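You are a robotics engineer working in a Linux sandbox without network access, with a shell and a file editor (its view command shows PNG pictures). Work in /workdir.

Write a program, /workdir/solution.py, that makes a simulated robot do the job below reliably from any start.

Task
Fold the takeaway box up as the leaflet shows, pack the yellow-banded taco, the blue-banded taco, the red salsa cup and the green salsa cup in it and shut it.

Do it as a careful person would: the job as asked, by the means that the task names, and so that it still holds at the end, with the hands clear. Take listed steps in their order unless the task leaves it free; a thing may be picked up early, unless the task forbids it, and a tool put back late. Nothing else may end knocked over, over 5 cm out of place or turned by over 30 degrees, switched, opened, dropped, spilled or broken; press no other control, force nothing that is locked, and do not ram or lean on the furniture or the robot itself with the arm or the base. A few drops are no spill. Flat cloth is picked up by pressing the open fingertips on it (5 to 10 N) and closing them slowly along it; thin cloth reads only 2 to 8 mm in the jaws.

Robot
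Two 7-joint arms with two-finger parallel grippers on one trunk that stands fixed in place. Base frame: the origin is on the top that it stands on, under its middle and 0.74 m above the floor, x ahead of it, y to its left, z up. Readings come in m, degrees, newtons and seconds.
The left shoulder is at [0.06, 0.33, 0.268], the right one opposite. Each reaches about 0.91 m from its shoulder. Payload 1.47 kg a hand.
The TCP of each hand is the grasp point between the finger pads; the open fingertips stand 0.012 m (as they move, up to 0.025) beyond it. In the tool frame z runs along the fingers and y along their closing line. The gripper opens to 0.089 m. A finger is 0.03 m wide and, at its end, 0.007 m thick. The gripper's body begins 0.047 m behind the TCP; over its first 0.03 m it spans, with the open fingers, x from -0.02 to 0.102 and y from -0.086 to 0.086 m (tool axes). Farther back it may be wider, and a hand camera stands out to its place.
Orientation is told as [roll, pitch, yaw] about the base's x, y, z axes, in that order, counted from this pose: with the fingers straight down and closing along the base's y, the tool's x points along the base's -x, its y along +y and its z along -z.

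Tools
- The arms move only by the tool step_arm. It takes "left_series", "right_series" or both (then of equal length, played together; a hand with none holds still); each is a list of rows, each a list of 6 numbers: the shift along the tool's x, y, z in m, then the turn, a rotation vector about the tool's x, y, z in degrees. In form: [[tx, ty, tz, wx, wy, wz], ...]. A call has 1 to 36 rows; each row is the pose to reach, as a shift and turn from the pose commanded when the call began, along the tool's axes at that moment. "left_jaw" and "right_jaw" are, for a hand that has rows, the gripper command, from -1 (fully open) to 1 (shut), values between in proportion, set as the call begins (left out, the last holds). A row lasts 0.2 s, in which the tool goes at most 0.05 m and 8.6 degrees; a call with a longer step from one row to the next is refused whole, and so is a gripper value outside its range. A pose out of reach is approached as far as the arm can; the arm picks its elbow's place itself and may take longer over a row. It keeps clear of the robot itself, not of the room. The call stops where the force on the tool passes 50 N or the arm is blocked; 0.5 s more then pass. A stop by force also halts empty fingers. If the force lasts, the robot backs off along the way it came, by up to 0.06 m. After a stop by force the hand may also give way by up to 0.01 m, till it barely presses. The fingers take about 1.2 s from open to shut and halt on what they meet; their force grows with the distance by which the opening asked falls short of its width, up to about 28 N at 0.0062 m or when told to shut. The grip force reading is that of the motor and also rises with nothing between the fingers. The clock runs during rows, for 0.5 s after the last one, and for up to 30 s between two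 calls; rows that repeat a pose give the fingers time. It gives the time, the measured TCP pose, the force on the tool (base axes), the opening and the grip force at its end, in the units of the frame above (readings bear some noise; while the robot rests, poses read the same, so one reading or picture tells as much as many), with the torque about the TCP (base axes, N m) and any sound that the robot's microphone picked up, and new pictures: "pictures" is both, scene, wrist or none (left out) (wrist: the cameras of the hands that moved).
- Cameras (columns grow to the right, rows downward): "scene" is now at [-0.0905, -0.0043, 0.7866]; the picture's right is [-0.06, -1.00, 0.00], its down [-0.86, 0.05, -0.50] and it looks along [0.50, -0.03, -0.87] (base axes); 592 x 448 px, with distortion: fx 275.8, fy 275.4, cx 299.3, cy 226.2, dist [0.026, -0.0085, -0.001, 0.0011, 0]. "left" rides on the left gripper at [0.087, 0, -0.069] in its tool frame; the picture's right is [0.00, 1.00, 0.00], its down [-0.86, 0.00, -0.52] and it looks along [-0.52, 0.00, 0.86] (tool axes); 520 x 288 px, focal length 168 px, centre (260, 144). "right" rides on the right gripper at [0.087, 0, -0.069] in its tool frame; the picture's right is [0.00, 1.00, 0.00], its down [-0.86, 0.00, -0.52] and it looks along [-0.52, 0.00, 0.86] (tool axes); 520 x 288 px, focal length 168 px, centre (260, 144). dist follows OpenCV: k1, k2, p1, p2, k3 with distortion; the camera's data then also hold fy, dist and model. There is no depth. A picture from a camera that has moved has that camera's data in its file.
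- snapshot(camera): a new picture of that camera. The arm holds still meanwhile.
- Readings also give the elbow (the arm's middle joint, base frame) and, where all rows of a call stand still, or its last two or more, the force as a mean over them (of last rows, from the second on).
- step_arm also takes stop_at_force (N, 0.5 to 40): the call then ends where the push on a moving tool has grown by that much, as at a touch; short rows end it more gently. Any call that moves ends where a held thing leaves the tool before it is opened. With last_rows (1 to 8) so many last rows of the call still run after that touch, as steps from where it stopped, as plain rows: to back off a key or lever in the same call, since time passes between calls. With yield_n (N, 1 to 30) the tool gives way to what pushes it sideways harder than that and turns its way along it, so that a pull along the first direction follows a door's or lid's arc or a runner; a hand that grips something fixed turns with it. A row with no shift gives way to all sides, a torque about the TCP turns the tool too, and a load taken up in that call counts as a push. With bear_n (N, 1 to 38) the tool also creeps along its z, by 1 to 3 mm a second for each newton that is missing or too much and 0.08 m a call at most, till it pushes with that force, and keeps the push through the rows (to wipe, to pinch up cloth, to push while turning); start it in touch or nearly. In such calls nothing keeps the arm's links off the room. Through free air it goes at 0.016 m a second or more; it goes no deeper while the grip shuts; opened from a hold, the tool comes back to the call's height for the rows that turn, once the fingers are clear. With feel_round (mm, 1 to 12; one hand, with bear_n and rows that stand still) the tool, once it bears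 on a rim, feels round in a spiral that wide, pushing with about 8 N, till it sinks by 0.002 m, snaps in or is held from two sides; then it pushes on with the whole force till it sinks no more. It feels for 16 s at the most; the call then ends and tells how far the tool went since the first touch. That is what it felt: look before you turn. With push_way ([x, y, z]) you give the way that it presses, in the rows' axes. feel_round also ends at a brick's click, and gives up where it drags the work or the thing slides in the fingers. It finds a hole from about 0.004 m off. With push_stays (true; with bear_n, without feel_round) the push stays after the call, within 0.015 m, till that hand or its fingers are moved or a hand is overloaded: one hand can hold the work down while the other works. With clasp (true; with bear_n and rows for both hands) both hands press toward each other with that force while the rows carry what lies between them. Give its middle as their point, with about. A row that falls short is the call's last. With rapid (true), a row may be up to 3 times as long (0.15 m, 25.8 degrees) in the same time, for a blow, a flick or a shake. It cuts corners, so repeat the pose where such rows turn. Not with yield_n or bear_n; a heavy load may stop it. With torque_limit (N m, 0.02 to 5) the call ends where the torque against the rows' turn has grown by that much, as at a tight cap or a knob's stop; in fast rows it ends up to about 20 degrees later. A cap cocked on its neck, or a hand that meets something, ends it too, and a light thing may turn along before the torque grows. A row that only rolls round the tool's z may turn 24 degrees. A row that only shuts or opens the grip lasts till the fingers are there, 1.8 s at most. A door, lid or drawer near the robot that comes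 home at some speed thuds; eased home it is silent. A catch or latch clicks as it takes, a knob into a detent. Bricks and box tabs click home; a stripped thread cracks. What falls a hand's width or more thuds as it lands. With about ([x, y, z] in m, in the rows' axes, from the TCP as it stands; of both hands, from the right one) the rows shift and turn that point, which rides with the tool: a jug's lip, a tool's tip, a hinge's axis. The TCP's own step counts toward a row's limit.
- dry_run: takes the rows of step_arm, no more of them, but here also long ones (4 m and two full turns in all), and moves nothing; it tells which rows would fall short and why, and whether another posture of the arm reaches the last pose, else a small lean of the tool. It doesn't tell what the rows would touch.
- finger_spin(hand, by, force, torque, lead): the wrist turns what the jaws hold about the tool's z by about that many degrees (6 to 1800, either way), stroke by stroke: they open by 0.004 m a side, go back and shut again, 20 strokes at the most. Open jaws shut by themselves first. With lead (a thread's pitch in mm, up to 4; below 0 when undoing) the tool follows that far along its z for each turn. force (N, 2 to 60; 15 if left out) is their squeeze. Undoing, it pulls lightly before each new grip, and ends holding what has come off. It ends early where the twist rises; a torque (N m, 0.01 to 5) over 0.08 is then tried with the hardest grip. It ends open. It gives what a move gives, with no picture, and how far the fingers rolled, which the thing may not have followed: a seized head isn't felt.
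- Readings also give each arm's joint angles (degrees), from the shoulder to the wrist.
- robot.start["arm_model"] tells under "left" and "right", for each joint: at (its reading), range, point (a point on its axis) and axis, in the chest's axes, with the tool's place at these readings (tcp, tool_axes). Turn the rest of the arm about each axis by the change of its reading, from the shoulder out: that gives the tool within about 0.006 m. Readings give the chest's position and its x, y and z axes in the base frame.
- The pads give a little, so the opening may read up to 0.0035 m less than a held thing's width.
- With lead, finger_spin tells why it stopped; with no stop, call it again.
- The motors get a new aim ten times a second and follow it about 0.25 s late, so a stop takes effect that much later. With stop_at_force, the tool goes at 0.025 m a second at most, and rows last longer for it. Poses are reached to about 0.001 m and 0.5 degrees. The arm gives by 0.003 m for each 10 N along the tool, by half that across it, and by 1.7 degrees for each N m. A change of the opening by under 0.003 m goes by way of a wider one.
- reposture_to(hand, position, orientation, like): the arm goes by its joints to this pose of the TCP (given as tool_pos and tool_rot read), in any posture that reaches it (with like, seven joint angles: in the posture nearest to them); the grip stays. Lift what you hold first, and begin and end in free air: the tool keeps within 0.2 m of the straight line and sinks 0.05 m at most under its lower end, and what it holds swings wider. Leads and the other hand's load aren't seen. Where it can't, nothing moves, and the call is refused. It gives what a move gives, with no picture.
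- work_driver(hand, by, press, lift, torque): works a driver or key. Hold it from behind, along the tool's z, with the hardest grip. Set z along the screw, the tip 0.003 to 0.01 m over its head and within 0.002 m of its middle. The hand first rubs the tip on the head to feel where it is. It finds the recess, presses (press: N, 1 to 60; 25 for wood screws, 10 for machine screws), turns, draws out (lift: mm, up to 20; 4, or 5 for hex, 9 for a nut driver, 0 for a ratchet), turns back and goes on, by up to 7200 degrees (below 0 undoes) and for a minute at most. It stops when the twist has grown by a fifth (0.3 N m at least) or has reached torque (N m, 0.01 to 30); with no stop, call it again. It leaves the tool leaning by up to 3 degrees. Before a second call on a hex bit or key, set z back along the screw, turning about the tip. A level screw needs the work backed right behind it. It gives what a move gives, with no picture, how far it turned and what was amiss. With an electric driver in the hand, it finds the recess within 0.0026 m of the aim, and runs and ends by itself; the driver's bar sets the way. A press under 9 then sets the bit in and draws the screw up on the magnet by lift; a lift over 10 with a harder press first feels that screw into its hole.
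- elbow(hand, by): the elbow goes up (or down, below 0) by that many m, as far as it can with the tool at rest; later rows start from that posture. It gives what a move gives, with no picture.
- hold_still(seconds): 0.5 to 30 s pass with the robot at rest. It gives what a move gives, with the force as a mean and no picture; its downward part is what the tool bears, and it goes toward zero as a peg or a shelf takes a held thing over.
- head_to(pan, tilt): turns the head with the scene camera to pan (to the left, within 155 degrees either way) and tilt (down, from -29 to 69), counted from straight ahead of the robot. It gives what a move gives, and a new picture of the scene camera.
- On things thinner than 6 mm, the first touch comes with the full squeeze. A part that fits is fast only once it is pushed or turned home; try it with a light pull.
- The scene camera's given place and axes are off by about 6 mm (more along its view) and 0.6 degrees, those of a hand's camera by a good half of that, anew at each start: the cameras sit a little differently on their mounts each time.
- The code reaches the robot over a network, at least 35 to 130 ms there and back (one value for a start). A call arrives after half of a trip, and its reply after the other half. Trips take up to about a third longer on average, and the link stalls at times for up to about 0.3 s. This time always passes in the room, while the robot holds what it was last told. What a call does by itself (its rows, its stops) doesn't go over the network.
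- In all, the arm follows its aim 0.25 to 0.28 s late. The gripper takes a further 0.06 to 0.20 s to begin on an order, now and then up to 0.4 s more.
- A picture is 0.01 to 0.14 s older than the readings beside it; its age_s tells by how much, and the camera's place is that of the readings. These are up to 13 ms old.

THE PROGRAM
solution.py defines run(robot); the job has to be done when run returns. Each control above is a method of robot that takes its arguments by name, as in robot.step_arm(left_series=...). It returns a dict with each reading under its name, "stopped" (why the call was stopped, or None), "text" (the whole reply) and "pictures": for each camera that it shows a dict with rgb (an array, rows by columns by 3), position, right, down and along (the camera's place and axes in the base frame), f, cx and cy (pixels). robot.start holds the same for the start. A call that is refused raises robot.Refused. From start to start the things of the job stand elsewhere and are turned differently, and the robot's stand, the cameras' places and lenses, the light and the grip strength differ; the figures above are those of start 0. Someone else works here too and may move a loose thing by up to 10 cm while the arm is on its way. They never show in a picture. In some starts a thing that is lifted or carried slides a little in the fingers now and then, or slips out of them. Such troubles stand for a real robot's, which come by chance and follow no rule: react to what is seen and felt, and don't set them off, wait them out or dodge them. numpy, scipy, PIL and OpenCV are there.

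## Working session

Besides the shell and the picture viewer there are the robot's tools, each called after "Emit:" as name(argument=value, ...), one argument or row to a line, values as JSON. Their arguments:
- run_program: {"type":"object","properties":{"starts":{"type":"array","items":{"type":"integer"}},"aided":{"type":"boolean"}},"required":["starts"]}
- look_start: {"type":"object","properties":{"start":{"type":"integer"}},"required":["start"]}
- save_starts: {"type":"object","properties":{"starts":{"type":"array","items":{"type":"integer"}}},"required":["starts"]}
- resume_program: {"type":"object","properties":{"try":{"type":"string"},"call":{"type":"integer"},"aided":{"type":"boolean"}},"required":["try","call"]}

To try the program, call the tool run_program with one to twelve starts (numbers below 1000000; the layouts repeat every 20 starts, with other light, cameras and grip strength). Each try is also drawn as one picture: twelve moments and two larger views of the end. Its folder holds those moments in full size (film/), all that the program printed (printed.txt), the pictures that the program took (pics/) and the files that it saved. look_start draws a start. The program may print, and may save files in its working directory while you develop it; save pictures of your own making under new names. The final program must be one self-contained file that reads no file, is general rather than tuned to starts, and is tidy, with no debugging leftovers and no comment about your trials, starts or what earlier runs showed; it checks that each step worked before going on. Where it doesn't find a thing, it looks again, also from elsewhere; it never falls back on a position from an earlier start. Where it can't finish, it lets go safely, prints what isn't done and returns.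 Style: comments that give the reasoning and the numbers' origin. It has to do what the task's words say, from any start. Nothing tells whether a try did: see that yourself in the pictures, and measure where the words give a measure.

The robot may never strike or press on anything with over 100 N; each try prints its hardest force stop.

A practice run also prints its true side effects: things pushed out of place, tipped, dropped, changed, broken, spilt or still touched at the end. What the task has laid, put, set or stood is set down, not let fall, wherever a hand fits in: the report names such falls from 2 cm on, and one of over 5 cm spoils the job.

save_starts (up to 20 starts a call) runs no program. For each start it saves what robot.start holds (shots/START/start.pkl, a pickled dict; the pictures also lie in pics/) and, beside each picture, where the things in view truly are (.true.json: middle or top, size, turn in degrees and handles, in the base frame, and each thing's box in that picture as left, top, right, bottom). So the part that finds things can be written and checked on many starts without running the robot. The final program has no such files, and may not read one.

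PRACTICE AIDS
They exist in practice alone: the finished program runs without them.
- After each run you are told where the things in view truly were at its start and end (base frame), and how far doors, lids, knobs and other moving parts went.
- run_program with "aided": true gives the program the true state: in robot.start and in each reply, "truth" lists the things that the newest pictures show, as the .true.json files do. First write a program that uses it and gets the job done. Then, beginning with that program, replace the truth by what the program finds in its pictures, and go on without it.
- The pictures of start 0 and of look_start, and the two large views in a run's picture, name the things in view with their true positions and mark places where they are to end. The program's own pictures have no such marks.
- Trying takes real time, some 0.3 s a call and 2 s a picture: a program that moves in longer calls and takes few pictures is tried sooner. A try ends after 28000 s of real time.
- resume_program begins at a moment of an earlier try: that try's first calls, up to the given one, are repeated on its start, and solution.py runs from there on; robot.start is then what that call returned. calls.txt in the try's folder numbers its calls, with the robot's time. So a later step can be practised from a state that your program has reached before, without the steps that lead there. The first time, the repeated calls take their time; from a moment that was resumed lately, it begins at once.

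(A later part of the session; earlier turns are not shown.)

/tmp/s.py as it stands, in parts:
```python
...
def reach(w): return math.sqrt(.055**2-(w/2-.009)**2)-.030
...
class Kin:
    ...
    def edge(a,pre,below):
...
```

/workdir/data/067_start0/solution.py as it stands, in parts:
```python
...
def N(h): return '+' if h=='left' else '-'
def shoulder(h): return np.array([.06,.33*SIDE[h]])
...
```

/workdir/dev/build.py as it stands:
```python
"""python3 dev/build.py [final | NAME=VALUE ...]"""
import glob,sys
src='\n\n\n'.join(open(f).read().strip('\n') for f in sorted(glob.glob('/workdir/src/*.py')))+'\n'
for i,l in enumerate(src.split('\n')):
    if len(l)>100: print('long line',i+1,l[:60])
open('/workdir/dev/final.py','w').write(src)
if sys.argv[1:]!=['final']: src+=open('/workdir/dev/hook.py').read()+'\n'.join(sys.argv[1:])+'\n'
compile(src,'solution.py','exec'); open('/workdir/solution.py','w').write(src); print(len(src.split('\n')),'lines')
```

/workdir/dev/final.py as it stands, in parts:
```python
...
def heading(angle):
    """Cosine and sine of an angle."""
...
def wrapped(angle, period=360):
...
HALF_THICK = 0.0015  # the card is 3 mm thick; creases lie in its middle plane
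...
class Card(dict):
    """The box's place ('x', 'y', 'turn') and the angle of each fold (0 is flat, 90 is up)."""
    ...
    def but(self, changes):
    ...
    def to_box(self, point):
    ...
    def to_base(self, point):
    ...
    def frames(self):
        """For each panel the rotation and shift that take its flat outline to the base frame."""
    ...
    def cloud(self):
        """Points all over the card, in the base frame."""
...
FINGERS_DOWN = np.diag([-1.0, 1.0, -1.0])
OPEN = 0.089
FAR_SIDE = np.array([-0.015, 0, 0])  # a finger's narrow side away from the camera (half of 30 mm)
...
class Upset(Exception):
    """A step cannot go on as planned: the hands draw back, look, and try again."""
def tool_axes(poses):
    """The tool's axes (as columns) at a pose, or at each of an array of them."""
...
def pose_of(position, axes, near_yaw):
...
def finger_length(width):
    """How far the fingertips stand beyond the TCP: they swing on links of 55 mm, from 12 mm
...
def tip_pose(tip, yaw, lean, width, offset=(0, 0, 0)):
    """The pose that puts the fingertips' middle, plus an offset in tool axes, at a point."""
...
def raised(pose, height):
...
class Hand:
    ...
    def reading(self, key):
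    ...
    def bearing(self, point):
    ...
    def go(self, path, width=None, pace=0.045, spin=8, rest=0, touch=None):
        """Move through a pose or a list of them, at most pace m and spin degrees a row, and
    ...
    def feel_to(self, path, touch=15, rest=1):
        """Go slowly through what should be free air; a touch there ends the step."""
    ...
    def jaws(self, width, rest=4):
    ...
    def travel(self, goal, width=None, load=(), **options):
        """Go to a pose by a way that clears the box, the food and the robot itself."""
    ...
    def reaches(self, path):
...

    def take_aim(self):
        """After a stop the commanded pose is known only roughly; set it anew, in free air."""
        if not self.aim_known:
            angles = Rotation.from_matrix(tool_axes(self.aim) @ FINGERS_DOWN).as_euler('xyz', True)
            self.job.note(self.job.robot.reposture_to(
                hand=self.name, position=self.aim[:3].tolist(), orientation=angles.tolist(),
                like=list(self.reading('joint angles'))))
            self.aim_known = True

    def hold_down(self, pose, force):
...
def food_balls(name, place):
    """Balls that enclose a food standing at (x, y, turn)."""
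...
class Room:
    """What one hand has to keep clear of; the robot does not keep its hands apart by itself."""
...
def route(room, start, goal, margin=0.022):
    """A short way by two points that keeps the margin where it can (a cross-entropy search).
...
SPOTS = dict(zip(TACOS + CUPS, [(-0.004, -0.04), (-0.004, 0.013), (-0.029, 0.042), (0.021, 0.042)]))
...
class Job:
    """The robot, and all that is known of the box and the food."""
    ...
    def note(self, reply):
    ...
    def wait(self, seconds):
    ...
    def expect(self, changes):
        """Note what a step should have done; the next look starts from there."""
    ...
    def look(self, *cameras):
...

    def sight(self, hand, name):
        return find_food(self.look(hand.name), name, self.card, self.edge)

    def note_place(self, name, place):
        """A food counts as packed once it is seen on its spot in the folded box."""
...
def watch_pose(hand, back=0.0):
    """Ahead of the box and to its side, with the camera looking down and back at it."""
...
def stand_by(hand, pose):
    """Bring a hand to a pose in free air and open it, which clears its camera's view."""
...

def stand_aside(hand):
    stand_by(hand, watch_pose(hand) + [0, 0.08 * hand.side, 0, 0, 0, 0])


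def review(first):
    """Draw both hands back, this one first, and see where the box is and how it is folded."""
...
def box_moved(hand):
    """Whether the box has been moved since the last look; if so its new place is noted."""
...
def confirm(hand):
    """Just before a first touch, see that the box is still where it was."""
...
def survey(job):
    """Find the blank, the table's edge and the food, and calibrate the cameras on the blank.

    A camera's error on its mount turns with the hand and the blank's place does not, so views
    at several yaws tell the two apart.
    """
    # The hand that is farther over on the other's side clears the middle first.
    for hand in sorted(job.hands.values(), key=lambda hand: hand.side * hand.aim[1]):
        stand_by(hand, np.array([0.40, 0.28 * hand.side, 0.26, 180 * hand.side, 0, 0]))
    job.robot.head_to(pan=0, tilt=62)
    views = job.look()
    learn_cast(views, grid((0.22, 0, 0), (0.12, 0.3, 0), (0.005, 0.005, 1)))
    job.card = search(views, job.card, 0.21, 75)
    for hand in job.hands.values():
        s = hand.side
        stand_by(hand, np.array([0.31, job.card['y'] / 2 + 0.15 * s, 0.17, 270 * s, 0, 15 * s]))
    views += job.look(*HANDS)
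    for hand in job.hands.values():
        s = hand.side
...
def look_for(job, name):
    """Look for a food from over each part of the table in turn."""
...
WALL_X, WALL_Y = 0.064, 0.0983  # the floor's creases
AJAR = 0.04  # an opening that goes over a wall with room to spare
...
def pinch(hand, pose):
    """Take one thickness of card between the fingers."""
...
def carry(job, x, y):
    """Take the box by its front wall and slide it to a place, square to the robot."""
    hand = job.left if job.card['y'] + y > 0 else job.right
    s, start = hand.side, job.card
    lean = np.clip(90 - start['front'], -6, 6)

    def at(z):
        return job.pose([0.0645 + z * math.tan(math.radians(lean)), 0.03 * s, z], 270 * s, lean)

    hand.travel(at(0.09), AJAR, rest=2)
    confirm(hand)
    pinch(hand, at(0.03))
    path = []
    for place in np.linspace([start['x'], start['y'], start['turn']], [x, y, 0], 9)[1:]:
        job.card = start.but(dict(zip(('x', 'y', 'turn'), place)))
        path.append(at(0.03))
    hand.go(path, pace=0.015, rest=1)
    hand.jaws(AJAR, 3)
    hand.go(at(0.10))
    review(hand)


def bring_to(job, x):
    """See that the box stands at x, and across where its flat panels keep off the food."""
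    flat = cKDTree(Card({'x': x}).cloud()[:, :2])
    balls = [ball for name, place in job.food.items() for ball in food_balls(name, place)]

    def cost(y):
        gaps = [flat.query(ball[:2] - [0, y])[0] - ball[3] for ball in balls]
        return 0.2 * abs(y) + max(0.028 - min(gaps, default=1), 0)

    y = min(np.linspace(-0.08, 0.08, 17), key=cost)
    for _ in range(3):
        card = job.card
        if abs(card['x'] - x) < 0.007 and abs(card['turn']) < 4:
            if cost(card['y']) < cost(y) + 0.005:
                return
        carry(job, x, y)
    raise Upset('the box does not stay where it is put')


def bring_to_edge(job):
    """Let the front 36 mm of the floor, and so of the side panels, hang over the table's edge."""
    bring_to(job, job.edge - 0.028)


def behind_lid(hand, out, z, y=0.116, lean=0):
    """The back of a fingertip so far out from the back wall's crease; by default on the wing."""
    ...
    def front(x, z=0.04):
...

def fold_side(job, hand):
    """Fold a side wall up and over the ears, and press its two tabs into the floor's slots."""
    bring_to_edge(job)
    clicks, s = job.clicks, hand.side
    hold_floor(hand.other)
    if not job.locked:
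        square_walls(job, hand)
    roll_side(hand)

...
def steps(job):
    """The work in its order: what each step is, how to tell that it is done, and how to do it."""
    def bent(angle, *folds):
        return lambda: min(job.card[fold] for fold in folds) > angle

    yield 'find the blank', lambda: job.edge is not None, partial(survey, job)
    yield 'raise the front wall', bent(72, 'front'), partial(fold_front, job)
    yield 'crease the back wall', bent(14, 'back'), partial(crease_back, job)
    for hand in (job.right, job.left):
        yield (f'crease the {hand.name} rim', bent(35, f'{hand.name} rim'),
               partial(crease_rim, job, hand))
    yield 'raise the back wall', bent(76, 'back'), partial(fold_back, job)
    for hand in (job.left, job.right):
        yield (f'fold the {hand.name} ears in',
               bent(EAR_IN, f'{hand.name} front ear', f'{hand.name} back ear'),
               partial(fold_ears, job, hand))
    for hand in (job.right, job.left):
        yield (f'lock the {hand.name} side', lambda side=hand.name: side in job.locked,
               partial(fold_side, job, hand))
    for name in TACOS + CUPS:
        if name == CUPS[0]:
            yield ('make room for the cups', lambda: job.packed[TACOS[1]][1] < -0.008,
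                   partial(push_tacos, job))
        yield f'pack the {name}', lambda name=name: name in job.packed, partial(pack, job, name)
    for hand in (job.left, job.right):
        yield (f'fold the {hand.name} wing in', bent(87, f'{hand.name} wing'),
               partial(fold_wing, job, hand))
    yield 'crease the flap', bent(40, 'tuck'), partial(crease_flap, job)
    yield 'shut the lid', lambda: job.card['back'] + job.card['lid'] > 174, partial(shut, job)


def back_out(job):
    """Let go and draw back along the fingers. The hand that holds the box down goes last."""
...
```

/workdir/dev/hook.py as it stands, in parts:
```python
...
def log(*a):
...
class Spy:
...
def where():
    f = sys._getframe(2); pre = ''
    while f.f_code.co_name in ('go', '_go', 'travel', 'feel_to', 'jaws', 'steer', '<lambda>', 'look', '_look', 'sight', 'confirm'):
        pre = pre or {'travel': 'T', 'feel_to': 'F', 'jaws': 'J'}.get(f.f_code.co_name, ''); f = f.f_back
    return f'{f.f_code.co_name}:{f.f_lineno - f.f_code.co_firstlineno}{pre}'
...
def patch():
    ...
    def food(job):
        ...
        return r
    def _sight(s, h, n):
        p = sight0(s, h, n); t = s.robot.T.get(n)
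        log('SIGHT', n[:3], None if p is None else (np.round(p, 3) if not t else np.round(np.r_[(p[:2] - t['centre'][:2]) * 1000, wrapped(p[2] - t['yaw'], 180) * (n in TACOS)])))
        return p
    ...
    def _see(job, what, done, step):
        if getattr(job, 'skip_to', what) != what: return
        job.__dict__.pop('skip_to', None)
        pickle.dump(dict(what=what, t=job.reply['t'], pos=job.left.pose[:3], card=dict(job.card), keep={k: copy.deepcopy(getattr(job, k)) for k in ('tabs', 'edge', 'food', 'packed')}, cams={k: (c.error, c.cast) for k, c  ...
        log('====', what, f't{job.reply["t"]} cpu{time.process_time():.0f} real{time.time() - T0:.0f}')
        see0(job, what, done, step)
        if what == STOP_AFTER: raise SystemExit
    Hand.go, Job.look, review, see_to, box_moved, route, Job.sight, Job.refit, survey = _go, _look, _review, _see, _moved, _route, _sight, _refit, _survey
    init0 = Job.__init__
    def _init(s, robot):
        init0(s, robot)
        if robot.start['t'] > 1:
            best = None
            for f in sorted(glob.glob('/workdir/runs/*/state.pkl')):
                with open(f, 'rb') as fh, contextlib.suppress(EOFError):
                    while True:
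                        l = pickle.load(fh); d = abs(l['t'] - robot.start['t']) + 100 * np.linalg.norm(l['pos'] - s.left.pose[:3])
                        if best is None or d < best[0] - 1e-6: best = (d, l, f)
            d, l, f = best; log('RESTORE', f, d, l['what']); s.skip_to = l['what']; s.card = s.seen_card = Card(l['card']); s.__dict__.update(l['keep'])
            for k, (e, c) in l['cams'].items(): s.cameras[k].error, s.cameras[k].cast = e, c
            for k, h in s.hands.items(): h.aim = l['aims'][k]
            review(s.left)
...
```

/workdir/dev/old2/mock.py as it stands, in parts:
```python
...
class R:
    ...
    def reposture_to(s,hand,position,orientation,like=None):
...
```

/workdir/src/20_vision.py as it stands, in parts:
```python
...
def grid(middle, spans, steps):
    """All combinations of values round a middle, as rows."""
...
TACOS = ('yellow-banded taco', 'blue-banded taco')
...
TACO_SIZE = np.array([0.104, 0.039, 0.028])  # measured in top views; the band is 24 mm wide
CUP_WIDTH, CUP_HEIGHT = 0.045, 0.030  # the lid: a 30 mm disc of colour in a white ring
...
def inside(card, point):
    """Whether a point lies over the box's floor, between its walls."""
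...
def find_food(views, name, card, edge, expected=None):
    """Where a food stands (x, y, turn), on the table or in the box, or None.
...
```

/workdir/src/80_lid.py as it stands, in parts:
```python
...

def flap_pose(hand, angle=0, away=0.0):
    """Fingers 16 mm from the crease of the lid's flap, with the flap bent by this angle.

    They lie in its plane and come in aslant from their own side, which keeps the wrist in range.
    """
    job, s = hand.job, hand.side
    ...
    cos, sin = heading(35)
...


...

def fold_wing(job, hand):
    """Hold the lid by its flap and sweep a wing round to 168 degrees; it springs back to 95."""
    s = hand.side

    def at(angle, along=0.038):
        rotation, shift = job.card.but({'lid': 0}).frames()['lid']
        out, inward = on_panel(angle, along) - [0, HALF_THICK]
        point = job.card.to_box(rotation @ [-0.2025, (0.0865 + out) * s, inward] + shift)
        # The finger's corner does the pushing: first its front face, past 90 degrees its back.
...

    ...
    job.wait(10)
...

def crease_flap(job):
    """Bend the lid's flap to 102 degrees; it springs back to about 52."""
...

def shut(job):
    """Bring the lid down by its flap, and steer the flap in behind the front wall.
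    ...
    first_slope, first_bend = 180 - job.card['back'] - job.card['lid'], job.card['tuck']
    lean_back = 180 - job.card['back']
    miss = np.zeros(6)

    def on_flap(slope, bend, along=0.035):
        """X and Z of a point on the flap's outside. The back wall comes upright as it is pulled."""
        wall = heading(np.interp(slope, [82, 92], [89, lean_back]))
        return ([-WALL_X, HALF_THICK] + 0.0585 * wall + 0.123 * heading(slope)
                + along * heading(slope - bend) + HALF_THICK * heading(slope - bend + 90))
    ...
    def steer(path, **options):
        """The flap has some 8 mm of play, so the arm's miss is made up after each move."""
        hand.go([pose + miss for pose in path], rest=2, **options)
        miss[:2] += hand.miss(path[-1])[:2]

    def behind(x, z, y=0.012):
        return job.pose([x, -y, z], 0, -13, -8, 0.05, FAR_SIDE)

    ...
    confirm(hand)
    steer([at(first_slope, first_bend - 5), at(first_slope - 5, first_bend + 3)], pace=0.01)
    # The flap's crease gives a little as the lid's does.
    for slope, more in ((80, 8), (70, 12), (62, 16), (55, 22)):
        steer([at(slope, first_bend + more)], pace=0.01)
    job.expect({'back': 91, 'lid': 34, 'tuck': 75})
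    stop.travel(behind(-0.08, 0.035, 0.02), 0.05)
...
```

```bash
cd /workdir; cp -r src /tmp/src_before; python3 - <<'E'
import sys; sys.path.insert(0,'dev'); from sub import sub
s=open('src/80_lid.py').read()
a=s.index('def flap_pose'); b=s.index('def fold_wing')
sub('80', s[a:b], '''def flap_pose(hand, away=0.0):
    """Fingers 16 mm from the crease of the lid's flap.

    They lie in its plane and come in aslant from their own side, which keeps the wrist in range.
    """
    job, s = hand.job, hand.side
    rotation, shift = job.card.frames()['tuck']
    cos, sin = heading(35)
    along, across = np.array([cos, -s * sin, 0]), np.array([sin, s * cos, 0])
    axes = rotation @ np.c_[across, np.cross(along, across), along]
    tip = rotation @ [-0.2615, 0.015 * s, 0] + shift
    return pose_of(tip - axes[:, 2] * (finger_length(0) + away), axes, 270 * s + job.card['turn'])


def take_flap(hand):
    hand.travel(flap_pose(hand, 0.07), AJAR, rest=2)
    confirm(hand)
    pinch(hand, flap_pose(hand))


def leave_flap(hand):
    hand.jaws(AJAR, 3)
    hand.go(flap_pose(hand, 0.07))


''')
sub('80','''    s = hand.side

    def at(angle, along=0.038):
        rotation, shift = job.card.but({'lid': 0}).frames()['lid']
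''','''    s = hand.side
    job.card = job.card.but({'lid': 0, 'tuck': 0})  # these creases have not been bent yet

    def at(angle, along=0.038):
        rotation, shift = job.card.frames()['lid']
''')
a=s.index('def crease_flap'); b=s.index('def shut')
sub('80', s[a:b], '''def crease_lid(job):
    """Bend the flap to 102 degrees and the lid to 45; they spring back to about half of that.

    A new crease is several times as stiff as one that has been bent, too stiff for the mere
    fingertip that is to bring the lid down.
    """
    hand = job.left

    def swing(angles, press):
        """The fingers press along the lid, by so many m, to keep the box from sliding."""
        start, path = job.card, []
        for share in np.linspace(0, 1, 13)[1:]:
            job.card = start.but({k: start[k] + share * (a - start[k]) for k, a in angles.items()})
            toward_hinge = job.card.frames()['lid'][0][:, 0]
            path.append(flap_pose(hand) + np.r_[press * toward_hinge, 0, 0, 0])
        hand.go(path, rest=2)

    stand_aside(hand.other)
    take_flap(hand)
    swing({'lid': 0, 'tuck': 102}, 0.003)
    job.wait(6)
    # The back wall has 6 degrees of play, which is taken up first.
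    swing({'back': 91, 'lid': 6, 'tuck': 90}, 0.003)
    swing({'lid': 45, 'tuck': 52}, 0.003)
    job.wait(3)
    swing({'lid': 22}, 0)
    leave_flap(hand)
    job.expect({'lid': 22, 'tuck': 52})
    review(hand)


''')
sub('80','''    lean_back = 180 - job.card['back']
    miss = np.zeros(6)
''','''    wall, miss = heading(89), np.zeros(6)  # the back wall is pulled against its ears
''')
sub('80','''        """X and Z of a point on the flap's outside. The back wall comes upright as it is pulled."""
        wall = heading(np.interp(slope, [82, 92], [89, lean_back]))
''','''        """X and Z of a point on the flap's outside."""
''')
sub('80','''        miss[:2] += hand.miss(path[-1])[:2]
''','''        miss[:2] += hand.miss(path[-1])[:2]
        if np.linalg.norm(hand.force) > 22:  # shutting takes 15 N at the most
            raise Upset('the lid jams')
''')
sub('80','''    steer([at(first_slope, first_bend - 5), at(first_slope - 5, first_bend + 3)], pace=0.01)
    # The flap's crease gives a little as the lid's does.
    for slope, more in ((80, 8), (70, 12), (62, 16), (55, 22)):
        steer([at(slope, first_bend + more)], pace=0.01)
''','''    steer([at(first_slope, first_bend - 5)], pace=0.01)
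    # The flap's crease gives as the lid's does.
    for slope, bend in np.linspace([first_slope, first_bend], [55, 74], 4)[1:]:
        steer([at(slope, bend)], pace=0.01)
''')
s=open('src/80_lid.py').read()
open('src/80_lid.py','w').write(s.rstrip('\n')+'''


def push_back(job):
    """Slide the box back till its front wall is 15 mm short of the table's edge."""
    hand, way = job.left, job.card['x'] + WALL_X + 0.015 - job.edge

    def at(x, z):
        return job.pose([WALL_X + x, 0, z], 180, 15, offset=FAR_SIDE)

    stand_aside(hand.other)
    hand.travel(at(0.03, 0.06), 0, rest=2)
    confirm(hand)
    hand.feel_to([at(0.02, 0.03), at(-way, 0.03)])
    hand.go([at(0.02 - way, 0.03), at(0.03 - way, 0.09)], pace=0.02)
    job.expect({'x': job.card['x'] - way})
    review(hand)
''')
sub('90','''    yield 'crease the flap', bent(40, 'tuck'), partial(crease_flap, job)
''','''    yield ('crease the flap and the lid', lambda: job.card['tuck'] > 40 and job.card['lid'] > 12,
           partial(crease_lid, job))
''')
sub('90','''partial(shut, job)
''','''partial(shut, job)
    yield ("bring the box back from the table's edge", lambda: job.card['x'] + WALL_X < job.edge,
           partial(push_back, job))
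''')
# sides
sub('90','''    for hand in (job.right, job.left):
        yield (f'lock the {hand.name} side', lambda side=hand.name: side in job.locked,
               partial(fold_side, job, hand))
''','''    yield 'lock one side wall', lambda: len(job.locked) > 0, partial(fold_side, job)
    yield 'lock the other side wall', lambda: len(job.locked) > 1, partial(fold_side, job)
''')
sub('60','''def fold_side(job, hand):''','''def fold_side(job):''')
sub('60','''    bring_to_edge(job)
    clicks, s = job.clicks, hand.side
''','''    bring_to_edge(job)
    # The first side takes more room, which a hand lacks if the box is near its own shoulder.
    first = job.left if job.card['y'] < -0.03 else job.right
    hand = first.other if first.name in job.locked else first
    clicks, s = job.clicks, hand.side
''')
sub('60','''    """See that the box stands at x, and across where its flat panels keep off the food."""
    flat = cKDTree(Card({'x': x}).cloud()[:, :2])
''','''    """See that the box stands at x, and across where it leaves the hands room beside the food."""
    shape, room = (job.card, 0.06) if len(job.locked) == 2 else (Card(), 0.028)
    flat = cKDTree(shape.but({'x': x, 'y': 0, 'turn': 0}).cloud()[:, :2])
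''')
sub('60','max(0.028 - min(gaps','max(room - min(gaps')
sub('60','''    hand.travel(at(0.09), AJAR, rest=2)
    confirm(hand)
    pinch(hand, at(0.03))
''','''    stand_aside(hand.other, 0.04 + max((start['y'] - y) * s, 0))
    hand.travel(at(0.09), AJAR, rest=2)
    confirm(hand)
    pinch(hand, at(0.03))
''')
sub('50','''def stand_aside(hand):
    stand_by(hand, watch_pose(hand) + [0, 0.08 * hand.side, 0, 0, 0, 0])''','''def stand_aside(hand, way=0.08):
    stand_by(hand, watch_pose(hand) + [0, way * hand.side, 0, 0, 0, 0])''')
sub('50','''    def sight(self, hand, name):
        return find_food(self.look(hand.name), name, self.card, self.edge)''','''    def sight(self, hand, name, expected):
        return find_food(self.look(hand.name), name, self.card, self.edge, expected)''')
# posture
sub('30','''    def take_aim(self):
        """After a stop the commanded pose is known only roughly; set it anew, in free air."""
        if not self.aim_known:
            angles = Rotation.from_matrix(tool_axes(self.aim) @ FINGERS_DOWN).as_euler('xyz', True)
            self.job.note(self.job.robot.reposture_to(
                hand=self.name, position=self.aim[:3].tolist(), orientation=angles.tolist(),
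                like=list(self.reading('joint angles'))))
            self.aim_known = True
''','''    def reposture(self, joints):
        angles = Rotation.from_matrix(tool_axes(self.aim) @ FINGERS_DOWN).as_euler('xyz', True)
        self.job.note(self.job.robot.reposture_to(
            hand=self.name, position=self.aim[:3].tolist(), orientation=angles.tolist(),
            like=list(joints)))
        self.aim_known = True

    def take_aim(self):
        """After a stop the commanded pose is known only roughly; set it anew, in free air."""
        if not self.aim_known:
            self.reposture(self.reading('joint angles'))
''')
sub('50','''180 * hand.side, 0, 0]))
    job.robot.head_to''','''180 * hand.side, 0, 0]))
        hand.reposture([0, 0, 0, 120, 0, 70, 0])  # elbow up, and no joint near its limit
    job.robot.head_to''')
E
cat > src/70_food.py <<'E'
# ---------------------------------------------------------------------------- packing the food
#
# A grasp is (toward, tilt, roll, shift): the heading on which the hand has its camera, the
# wrist's lean that way, its lean to the left of that, and how far toward the camera from the
# food's middle the fingers are. The food goes into the box with the camera to the front.

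TILTS = (12, 20, 28, 0, -12, -25, -38, -50)
LOW = 0.02  # food is carried no higher than need be, so that a slip does it no harm


def fits_box(grasp):
    """A tilt of 12 degrees or more keeps the hand off the upright lid."""
    return grasp[1] >= 12 and grasp[3] == 0


def food_width(name):
    return TACO_SIZE[1] if name in TACOS else CUP_WIDTH


def grasp_pose(hand, name, foot, toward, tilt, roll, shift):
    """The pose that holds a food which stands at foot: a taco by its sides, a cup by its rim.

    For a taco the lowest corner of the 30 mm wide fingers stays 3.5 mm above the table.
    """
    low = 0.0035 + 0.015 * heading(abs(tilt))[1] + 0.02 * heading(abs(roll))[1]
    tip_z, held_z = (low, TACO_SIZE[2] / 2) if name in TACOS else (0.016, 0.028)
    lean = tilt * heading(toward) + roll * heading(toward + 90)
    tip = foot + np.r_[(tip_z - held_z) * np.tan(np.radians(lean)) + shift * heading(toward), tip_z]
    easiest = hand.bearing(foot) + 180 * hand.side
    return tip_pose(tip, easiest + wrapped(toward + 180 - easiest), lean, food_width(name))


def foot_of(job, place):
    return np.r_[place[:2], 2 * HALF_THICK * inside(job.card, place)]


def go_over(hand, name):
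    """Go over a food with the most upright grasp that has room and is within reach.

    Close to the arm's own base there may be none that fits the box; then any other has to do.
    """
    job, opening = hand.job, food_width(name) + 0.024
    place = job.food[name]
    if name in TACOS:
        ways = ((place[2], place[2] + 180), TILTS, (0, -8, 8, -15, 15), (0, -0.028, 0.028))
    else:
        ways = (range(0, 360, 15), TILTS, (0,), (0,))
    grasps = np.array(list(itertools.product(*ways)), float)
    poses = np.array([grasp_pose(hand, name, foot_of(job, place), *grasp) for grasp in grasps])
    room = Room(hand, opening, skip=name)
    gaps = np.minimum(room.gaps(poses, table=False), room.gaps(raised(poses, 0.09)))
    costs = (np.abs(grasps) @ [0, 1, 3, 500] + 2000 * np.maximum(0.03 - gaps, 0)
             + 0.05 * np.abs(poses[:, 3] - 180 * hand.side)
             + [0 if fits_box(grasp) else 60 for grasp in grasps])
    for _ in range(12):
        best = costs.argmin()
        path = route(Room(hand, opening), hand.aim, raised(poses[best], 0.09))
        if hand.reaches(path + [poses[best]]):
            hand.go(path, opening, rest=2)
            return grasps[best]
        # Grasps within some 15 degrees of this one are likely to fail too.
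        costs += 60 * np.exp(-(((poses - poses[best])[:, 3:] / [25, 15, 15]) ** 2).sum(1))
    raise Upset(f'the {name} is out of reach')


def close_in(hand, name):
    """Bring the open fingers round a food. Returns the grasp.

    It is looked at from 90 mm up and again with the fingertips just above it; if it is not
    where it was, the approach begins anew.
    """
    job = hand.job
    for _ in range(3):
        grasp = go_over(hand, name)
        for height in (0.035, 0.0):
            was = job.food.pop(name)
            place = job.sight(hand, name, was)
            if place is None:
                raise Upset(f'the {name} is gone')
            job.food[name] = place
            twist = wrapped(place[2] - grasp[0], 180) if name in TACOS else 0
            if np.linalg.norm((place - was)[:2]) > 0.015 or abs(twist) > 15:
                break
            grasp[0] += twist
            pose = grasp_pose(hand, name, foot_of(job, place), *grasp)
            if not height:
                miss = hand.miss(hand.aim)
                hand.go(raised(pose + miss, 0.035))
                hand.feel_to(pose + miss, 6)
                return grasp
            hand.go(raised(pose, height), pace=0.02, rest=2)
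    raise Upset(f'the {name} does not stay in one place')


def pick_up(hand, name, grasp):
    """Grip just hard enough, and lift. Returns balls that enclose the load, in tool axes.

    An opening 3 mm short of a taco's width gives about 7 N, which its brittle shell bears; a
    roll makes it wider between the fingers. A cup gets 5 mm and 13 N. The fingers cannot make
    small changes in place, so they open before each new try.
    """
    pose, width = hand.aim, food_width(name)
    least, ask = (4, width - 0.0031) if name in TACOS else (9, width - 0.0052)
    for tighter in (0, 0.0012, 0.0024):
        hand.jaws(ask + 0.0013 * abs(grasp[2]) / 15 - tighter)
        if hand.grip > least:
            hand.laden = True
            hand.go([raised(pose, 0.006), raised(pose, 0.012), raised(pose, LOW)], rest=2)
            if hand.grip > least - 1:
                balls = np.array(food_balls(name, hand.job.food.pop(name)))
                return np.c_[(balls[:, :3] - pose[:3]) @ tool_axes(pose), balls[:, 3]]
            hand.go(pose, pace=0.006, rest=1)
            hand.laden = False
        hand.jaws(width + 0.009, 2)
    raise Upset(f'the {name} is not between the fingers')


def set_down(hand, name, pose):
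    """Lower a food till it stands, and let go of it. A touch much too early is something else."""
    if hand.grip < 2:
        raise Upset(f'the {name} has slipped out')
    hand.feel_to(raised(pose + hand.miss(hand.aim), 0.016), 5, rest=0)
    hand.go(raised(hand.aim, -0.016), touch=4, rest=1)
    hand.laden = False
    hand.jaws(food_width(name) + 0.007, 3)
    hand.go(raised(hand.aim, 0.09), pace=0.03)
    hand.take_aim()


def put_aside(hand, name, grasp, load):
    """Set a food down at the nearest spot where it can be taken with a grasp that fits the box."""
    places = grid((0.24, 0.26 * hand.side, grasp[0]), (0.04, 0.12, 90), (0.02, 0.02, 15))
    poses, uprights, turned_round = (
        np.array([grasp_pose(hand, name, p * [1, 1, 0], p[2] + turn, *rest) for p in places])
        for turn, rest in ((0, grasp[1:]), (0, (12, 0, 0)), (180, (12, 0, 0))))
    gaps = partial(Room(hand, food_width(name) + 0.024).gaps, table=False)
    room = np.minimum(Room(hand, hand.width, load).gaps(poses, table=False),
                      np.maximum(gaps(uprights), gaps(turned_round)))
    best = np.argmin(2000 * np.maximum(0.04 - room, 0)
                     + np.linalg.norm((poses - hand.aim)[:, :4] * [100, 100, 0, 0.1], axis=1))
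    hand.travel(raised(poses[best], LOW), load=load, pace=0.03, rest=2)
    set_down(hand, name, poses[best])
    hand.job.food[name] = places[best]


def put_in(hand, name, grasp, load):
    """Carry a food to the box's side, and from there over the 62 mm wall to its spot."""
    job = hand.job

    def at(x, y, z):
        return grasp_pose(hand, name, job.card.to_base([x, y, z]), job.card['turn'], *grasp[1:])

    for _ in range(3):
        porch = np.array([at(-0.02, 0.16 * hand.side, z) for z in (LOW, 0.045, 0.076)])
        free = np.minimum(Room(hand, hand.width, load).gaps(porch), 0.008)
        hand.travel(porch[free.argmax()], load=load, pace=0.03, rest=2)
        if not box_moved(hand):
            hand.go([porch[-1], porch[-1], at(*SPOTS[name], 0.076)], pace=0.03, rest=2)
            set_down(hand, name, at(*SPOTS[name], 2 * HALF_THICK))
            hand.jaws(OPEN)
            job.note_place(name, job.sight(hand, name, job.card.to_base([*SPOTS[name], 0])))
            return
    raise Upset('the box does not stay in one place')


def pack(job, name):
    """Fetch a food, put it on its spot in the box and see that it is there."""
    if not job.packed:
        # All of the floor has to be on the table, as far as the robot's own body allows.
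        bring_to(job, min(job.card['x'], max(job.edge - 0.065, 0.315)))
    if name not in job.food:
        look_for(job, name)
    if name in job.packed:
        return
    hand = job.left if job.food[name][1] > job.card['y'] else job.right
    stand_aside(hand.other)
    for _ in range(2):
        grasp = close_in(hand, name)
        taken_at = hand.aim
        load = pick_up(hand, name, grasp)
        try:
            (put_in if fits_box(grasp) else put_aside)(hand, name, grasp, load)
        except Upset:
            if hand.laden and hand.grip > 2:
                hand.travel(raised(taken_at, LOW), load=load, pace=0.03, rest=2)
                set_down(hand, name, taken_at)
            elif hand.laden:
                hand.laden = False
                hand.go(raised(hand.aim, 0.06))  # what has slipped out may lie right beside it
            raise
        if fits_box(grasp):
            break
    review(hand)


def push_tacos(job):
    """Slide both tacos 35 mm toward the right wall, which makes room for the cups.

    They end 8 mm from that wall, so that the lid's wing still fits in.
    """
    hand, name = job.right, TACOS[1]

    def at(y, z):
        return job.pose([SPOTS[name][0], y, z], -180, 12)

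    stand_aside(hand.other)
    hand.travel(at(0.053, 0.10), 0, rest=2)
    confirm(hand)
    hand.feel_to(at(0.053, 0.012), 6)
    hand.go(at(0.0135, 0.012), pace=0.008, rest=1)
    hand.go([at(0.02, 0.012), at(0.02, 0.11)], pace=0.03)
    hand.jaws(OPEN)
    place = job.sight(hand, name)
    if place is not None:
        job.packed[name] = job.card.to_box(np.r_[place[:2], 0])[:2]
    review(hand)
E
python3 - <<'E'
import sys; sys.path.insert(0,'/workdir/dev'); from sub import sub
sub('50','def sight(self, hand, name, expected):','def sight(self, hand, name, expected=None):')
p='/workdir/dev/hook.py'; s=open(p).read()
s=s.replace("def _sight(s, h, n):\n        p = sight0(s, h, n)","def _sight(s, h, n, *a):\n        p = sight0(s, h, n, *a)")
s=s.replace("s.skip_to = l['what'];","s.skip_to = globals().get('SKIP_TO', l['what']);")
s=s.replace("'steer', '<lambda>'","'steer', 'swing', '<lambda>'")
s=s.replace("    init0 = Job.__init__","""    global go_over
    over0 = go_over
    def _over(h, n):
        g = over0(h, n); log('GRASP', n[:3], np.round(h.job.food[n], 3), np.round(g, 3)); return g
    go_over = _over
    init0 = Job.__init__""")
open(p,'w').write(s)
E
python3 dev/build.py "WATCH=('shut','crease_lid','push_back')" "SKIP_TO='crease the flap and the lid'"
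```

```text
2066 lines
```

Emit:
resume_program(
  try="073_start19",
  call=536,
  aided=true,
)

```text
start 19: the program ran to its end; ended at 1248 s after 154 calls; force stops 0; side effects: none; picture: runs/081_start19/film.png
truly, at the start (base frame, m): takeaway box middle [0.209, -0.059, 0.002], turned 123.0 degrees; yellow-banded taco middle [0.221, -0.34, 0.014], turned 117.0 degrees; takeaway box inside top [0.205, -0.061, 0.003], turned 123.0 degrees; blue-banded taco middle [0.318, -0.328, 0.014], turned -92.0 degrees; red salsa cup middle [0.244, 0.24, 0.015], turned 18.0 degrees; green salsa cup middle [0.213, 0.369, 0.015], turned -107.0 degrees; takeaway box left inner wall middle [0.312, -0.22, 0.002], turned to 0.0 degrees (shut 90.0, open 0.0); takeaway box front wall middle [0.287, -0.009, 0.002], turned to 0.0 degrees (shut 90.0, open 0.0); takeaway box left wall top middle [0.295, -0.193, 0.002], turned to 0.0 degrees (shut 90.0, open 0.0); takeaway box right front ear middle [0.219, 0.095, 0.002], turned to -0.0 degrees (shut 90.0, open 0.0); takeaway box left front ear middle [0.352, -0.113, 0.002], turned to -0.0 degrees (shut 90.0, open 0.0); takeaway box left outer wall middle [0.277, -0.166, 0.002], turned to 0.0 degrees (shut 90.0, open 0.0); takeaway box left back ear middle [0.198, -0.212, 0.002], turned to 0.0 degrees (shut 90.0, open 0.0); takeaway box right outer wall middle [0.14, 0.049, 0.002], turned to 0.0 degrees (shut 90.0, open 0.0); takeaway box right wall top middle [0.122, 0.076, 0.002], turned to 0.0 degrees (shut 90.0, open 0.0); takeaway box right inner wall middle [0.105, 0.103, 0.002], turned to 0.0 degrees (shut 90.0, open 0.0)
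truly, at the end (base frame, m): takeaway box left wall top middle [0.326, -0.113, 0.06], turned to 85.4 degrees (shut 90.0, open 0.0); takeaway box right wall top middle [0.324, 0.078, 0.06], turned to 90.1 degrees (shut 90.0, open 0.0); takeaway box left lid wing middle [0.326, -0.103, 0.036], turned to 93.9 degrees (shut 90.0, open 0.0); takeaway box left outer wall middle [0.326, -0.116, 0.031], turned to 89.5 degrees (shut 90.0, open 0.0); takeaway box left inner wall middle [0.326, -0.109, 0.032], turned to 93.8 degrees (shut 90.0, open 0.0); takeaway box right lid wing middle [0.324, 0.067, 0.036], turned to 95.5 degrees (shut 90.0, open 0.0); takeaway box right outer wall middle [0.324, 0.081, 0.031], turned to 89.5 degrees (shut 90.0, open 0.0); takeaway box right inner wall middle [0.324, 0.074, 0.031], turned to 89.2 degrees (shut 90.0, open 0.0); takeaway box lid middle [0.324, -0.018, 0.057], turned to 90.8 degrees (shut 90.0, open 0.0); takeaway box front wall middle [0.389, -0.017, 0.03], turned to 89.0 degrees (shut 90.0, open 0.0); takeaway box back wall middle [0.261, -0.018, 0.031], turned to 91.3 degrees (shut 90.0, open 0.0)
truly, parts that move: takeaway box left inner wall turns from 90 (shut) to 0 (open) degrees: 0 at the start, 0 to 93.9 on the way, 93.8 at the end; takeaway box front wall turns from 90 (shut) to 0 (open) degrees: 0 at the start, 0 to 91.1 on the way, 89 at the end; takeaway box left wall top turns from 90 (shut) to 0 (open) degrees: 0 at the start, 0 to 85.4 on the way, 85.4 at the end; takeaway box right front ear turns from 90 (shut) to 0 (open) degrees: -0 at the start, -0 to -0 on the way, -0 at the end; takeaway box left front ear turns from 90 (shut) to 0 (open) degrees: -0 at the start, -0 to 89.6 on the way, 89.6 at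 the end; takeaway box left outer wall turns from 90 (shut) to 0 (open) degrees: 0 at the start, 0 to 89.5 on the way, 89.5 at the end; takeaway box left back ear turns from 90 (shut) to 0 (open) degrees: 0 at the start, 0 to 0 on the way, 0 at the end; takeaway box right outer wall turns from 90 (shut) to 0 (open) degrees: 0 at the start, 0 to 89.5 on the way, 89.5 at the end
The box is folded, packed and shut.
```

```bash
cd /workdir; grep -v joints runs/081_start19/log.txt | sed -E "s/'(LW|RW|LR|RR|LI|RI|LO|RO|LFE|RFE|LBE|RBE)': [0-9]+,? ?//g" | cut -c1-170 | head -100
```

```text
RESTORE /workdir/runs/079_start19/state.pkl 0.0 shut the lid
REVIEW t1091.8 at[0.337,-0.018,0] err[1.1,-0.3,-0.1] fit0.95 front=88 back=85 tuck=51 LO=90 LR=89 LI=91 LFE=90 LBE=90 LW=98 RO=90 RR=89/85 RI=91 RFE=90 RBE=90 RW=96
FOOD yelIN[2,-60,17]y1t0 bluIN[1,-21,17]y1t0 redIN[-30,39,18]y30t0 greIN[25,42,18]y75t0
==== crease the flap and the lid t1091.8 cpu2 real3
  stand_by:3T t1094 R[57,-233,179] e[-2,-3,0] F[0,0,0] w88.4 g0 
  take_flap:1T t1098 L[-17,57,234] e[3,2,2] F[0,0,0] w39.5 g0 
  pinch:2F t1102 L[-62,15,196] e[0,0,2] F[0,0,0] w39.5 g0 
  pinch:3J t1105 L[-62,14,195] e[0,-1,2] F[0,0,1] w2.7 g24 
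  crease_lid:19 t1108 L[-63,15,181] e[2,0,4] F[1,1,6] w3.2 g25 
      truth {'tuck': 102, 'back': 86, 'front': 91, } box[-2, 1, 2] crease[-80, 184] edge[-29, 177]
  crease_lid:22 t1118 L[-31,16,180] e[1,1,3] F[0,0,4] w3.2 g24 
      truth {'tuck': 88, 'lid': 11, 'back': 88, 'front': 91, } box[-2, 2, 2] crease[-49, 183] edge[2, 176]
  crease_lid:23 t1122 L[42,16,144] e[3,1,3] F[3,0,5] w3.2 g25 
      truth {'tuck': 53, 'lid': 44, 'front': 91, 'back': 91, } box[-2, 2, 2] crease[24, 147] edge[75, 139]
  crease_lid:25 t1130 L[2,15,178] e[2,0,1] F[-1,0,0] w2.6 g25 
      truth {'tuck': 51, 'lid': 22, 'front': 91, 'back': 91} box[-3, 1, 2] crease[-15, 174] edge[35, 187]
  leave_flap:1J t1132 L[3,15,178] e[2,0,1] F[0,0,0] w40.1 g0 
  leave_flap:2 t1133 L[59,56,193] e[2,0,1] F[0,1,0] w40.1 g0 
  stand_by:3T t1139 L[59,147,169] e[2,1,0] F[0,0,0] w40.1 g0 
  stand_by:6J t1141 L[62,150,180] e[2,1,0] F[0,0,0] w88.7 g0 
  stand_by:3T t1143 R[60,-152,176] e[1,-2,-3] F[0,0,0] w88.4 g0 
REVIEW t1142.9 at[0.336,-0.017,0] err[1.2,-0.3,-0.2] fit0.98 front=88 back=91 lid=23 tuck=50 LO=90 LR=89 LI=91 LFE=90 LBE=90 LW=98 RO=90 RR=89/85 RI=91 RFE=90 RBE=90 RW=9
FOOD yelIN[2,-60,17]y-0t0 bluIN[1,-21,17]y-0t0 redIN[-29,39,18]y30t0 greIN[26,42,18]y75t0
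==== shut the lid t1142.9 cpu5 real62
  stand_by:3T t1146 R[59,-232,178] e[0,-2,-2] F[0,-1,0] w88.4 g0 
  shut:37T t1149 L[-11,11,225] e[2,-1,2] F[0,0,0] w61.7 g0 
      truth {'tuck': 51, 'lid': 22, 'back': 91, 'front': 91, } box[-1, 0, 2] crease[-14, 173] edge[35, 187]
  shut:39 t1152 L[-12,11,185] e[1,0,2] F[0,0,0] w61.7 g0 
      truth {'tuck': 51, 'lid': 22, 'back': 91, 'front': 91, } box[-1, 0, 2] crease[-14, 173] edge[35, 187]
  shut:42 t1154 L[-2,12,173] e[2,0,2] F[0,0,1] w61.7 g0 
      truth {'tuck': 60, 'lid': 27, 'back': 91, 'front': 91, } box[-1, 0, 2] crease[-5, 169] edge[46, 171]
  shut:42 t1156 L[4,12,163] e[2,0,2] F[0,0,1] w61.7 g0 
      truth {'tuck': 67, 'lid': 30, 'front': 91, 'back': 91, } box[-2, 0, 2] crease[1, 165] edge[52, 158]
  shut:42 t1157 L[12,12,153] e[3,0,2] F[0,0,1] w61.7 g0 
      truth {'tuck': 71, 'lid': 35, 'front': 91, 'back': 91, } box[-2, 0, 2] crease[10, 160] edge[59, 144]
  shut:44T t1166 R[-95,-21,30] e[0,-1,-1] F[0,0,-1] w49.9 g0 
      truth {'tuck': 71, 'back': 91, 'lid': 35, 'front': 91, } box[-2, 0, 2] crease[10, 160] edge[59, 144]
  shut:45 t1168 R[-80,-15,22] e[1,-3,-2] F[-2,0,1] w49.9 g0 
      truth {'back': 91, 'tuck': 72, 'lid': 35, 'front': 91} box[0, 1, 2] crease[10, 160] edge[59, 144]
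  shut:46 t1169 R[-81,-11,23] e[0,-2,-1] F[0,0,-1] w49.9 g0 
      truth {'back': 91, 'tuck': 72, 'lid': 35, 'front': 91} box[0, 1, 2] crease[10, 160] edge[59, 144]
  shut:51 t1171 L[16,12,122] e[4,0,2] F[2,0,3] w62.5 g1 
      truth {'back': 91, 'tuck': 98, 'lid': 44, 'front': 91, } box[0, 1, 2] crease[26, 148] edge[57, 107]
  shut:51 t1173 L[16,12,107] e[3,0,2] F[3,-1,3] w62.7 g2 
      truth {'back': 91, 'tuck': 108, 'lid': 50, 'front': 91, } box[0, 1, 2] crease[34, 137] edge[52, 89]
  shut:51 t1174 L[16,12,96] e[2,0,2] F[3,0,2] w62.4 g2 
      truth {'back': 91, 'tuck': 114, 'lid': 53, 'front': 91, } box[0, 1, 2] crease[39, 132] edge[49, 81]
  shut:53 t1176 L[18,12,88] e[2,0,3] F[2,1,3] w63.7 g4 
      truth {'tuck': 115, 'back': 91, 'lid': 56, 'front': 91, } box[0, 1, 2] crease[42, 126] edge[50, 75]
  shut:53 t1178 L[20,12,80] e[2,0,3] F[1,1,5] w63.8 g4 
      truth {'tuck': 114, 'back': 91, 'lid': 62, 'front': 91, } box[0, 1, 2] crease[48, 116] edge[51, 65]
  shut:53 t1180 L[23,12,75] e[1,0,3] F[0,-1,4] w63.5 g4 
      truth {'tuck': 114, 'back': 91, 'lid': 66, 'front': 91, } box[0, 1, 2] crease[53, 108] edge[52, 57]
  shut:55 t1182 L[30,12,70] e[0,0,3] F[-1,2,5] w64.0 g5 
      truth {'back': 91, 'lid': 77, 'tuck': 100, 'front': 91, } box[1, 1, 2] crease[60, 84] edge[62, 33]
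   !! step_arm ['stopped in row 4 (left hand): the held thing left the tool; the commanded pose is now the measured one']
  shut:56 t1185 R[-79,-9,25] e[0,0,1] F[0,1,1] w49.9 g0 
      truth {'back': 91, 'lid': 83, 'tuck': 96, 'front': 90, } box[5, 1, 2] crease[67, 71] edge[67, 20]
  shut:56 t1187 L[47,10,63] e[1,-2,2] F[-1,0,3] w62.2 g1 
      truth {'back': 91, 'lid': 87, 'tuck': 92, 'front': 89, } box[7, 1, 2] crease[69, 63] edge[69, 12]
  shut:56 t1187 L[47,10,63] e[1,-2,2] F[-1,0,3] w62.2 g1 
      truth {'back': 91, 'lid': 87, 'tuck': 92, 'front': 89, } box[7, 1, 2] crease[69, 63] edge[69, 12]
  shut:57 t1189 L[45,12,58] e[1,-1,2] F[0,-2,3] w61.9 g0 
      truth {'back': 91, 'lid': 91, 'tuck': 89, 'front': 89, } box[7, 1, 2] crease[69, 55] edge[69, 4]
  shut:59 t1208 L[56,10,150] e[0,-2,2] F[0,0,0] w61.9 g0 
      truth {'back': 91, 'lid': 91, 'front': 89, 'tuck': 89, } box[7, 1, 2] crease[69, 55] edge[69, 4]
  shut:60 t1210 R[-97,-32,86] e[-2,-2,0] F[-1,0,0] w49.9 g0 
      truth {'back': 91, 'lid': 91, 'front': 89, 'tuck': 89, } box[7, 1, 2] crease[69, 55] edge[69, 4]
  stand_by:3T t1212 L[58,146,171] e[0,-2,-1] F[0,0,0] w61.9 g0 
  stand_by:6J t1215 L[60,150,180] e[0,0,0] F[0,0,0] w88.7 g0 
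  stand_by:3T t1224 R[57,-148,170] e[0,-1,0] F[0,0,0] w49.9 g0 
  stand_by:3T t1224 R[57,-148,170] e[0,-1,0] F[0,0,0] w49.9 g0 
  stand_by:6J t1227 R[59,-150,179] e[0,0,-1] F[0,0,0] w88.4 g0 
REVIEW t1226.9 at[0.343,-0.017,-1] err[2.1,-0.6,0.1] fit0.99 front=89 back=93 lid=87/91 tuck=85/89 LO=90 LR=89 LI=91 LFE=90 LBE=90 LW=98 RO=90 RR=89/85 RI=91 RFE=90 RBE=9
FOOD 
==== bring the box back from the table's edge t1226.9 cpu11 real175
  stand_by:3T t1230 R[62,-229,179] e[0,0,0] F[0,0,0] w88.4 g0 
  push_back:8T t1233 L[107,1,55] e[-1,1,-1] F[0,0,0] w0.2 g23 
      truth {'front': 89, 'lid': 91, 'back': 91} box[-2, 1, 2]
  push_back:10F t1238 L[62,2,27] e[-1,2,0] F[1,0,0] w0.2 g23 
      truth {'front': 89, 'lid': 91, 'back': 91} box[-18, -2, 2]
  push_back:11 t1240 L[94,-1,87] e[1,-1,1] F[-1,0,0] w0.2 g23 
      truth {'front': 89, 'lid': 91, 'back': 91} box[-18, -2, 2]
  stand_by:3T t1243 L[55,147,169] e[1,-1,0] F[0,0,0] w0.2 g22 
  stand_by:6J t1246 L[59,150,180] e[1,-1,0] F[0,0,0] w88.8 g0 
  stand_by:3T t1248 R[62,-151,179] e[0,-1,-1] F[0,1,0] w88.4 g0 
REVIEW t1247.7 at[0.326,-0.018,1] err[1.2,-0.5,0.2] fit0.99 front=89 back=91 lid=87/91 tuck=83 LO=90 LR=89 LI=91 LFE=90 LBE=90 LW=98 RO=90 RR=89/85 RI=91 RFE=90 RBE=90 RW
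FOOD 
PRINT The box is folded, packed and shut.
END cpu13 real198
```

View /workdir/runs/081_start19/film.png

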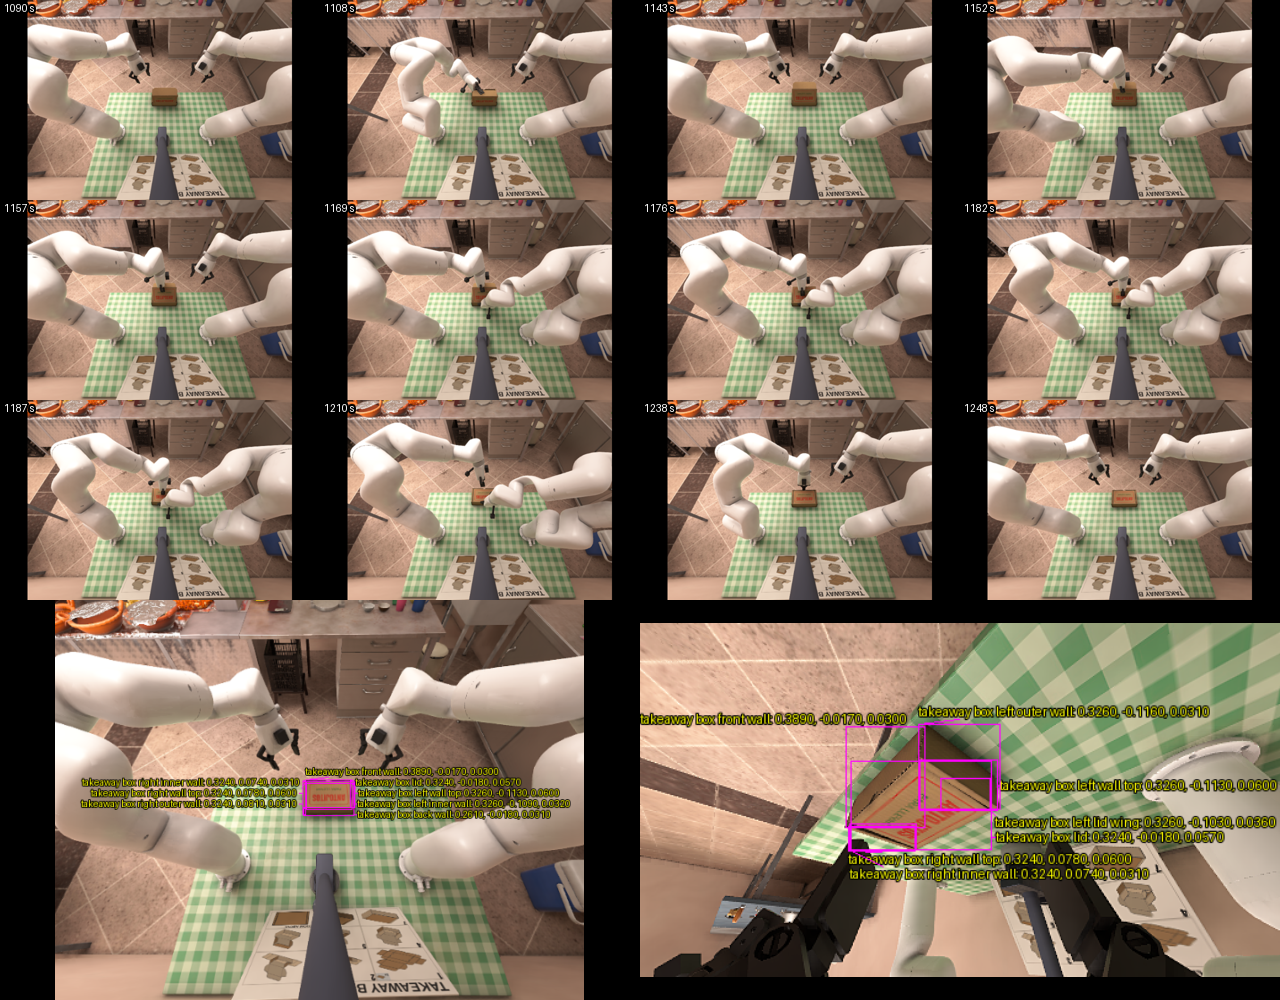

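```bash
cd /workdir; python3 dev/build.py
```

```text
2065 lines
```

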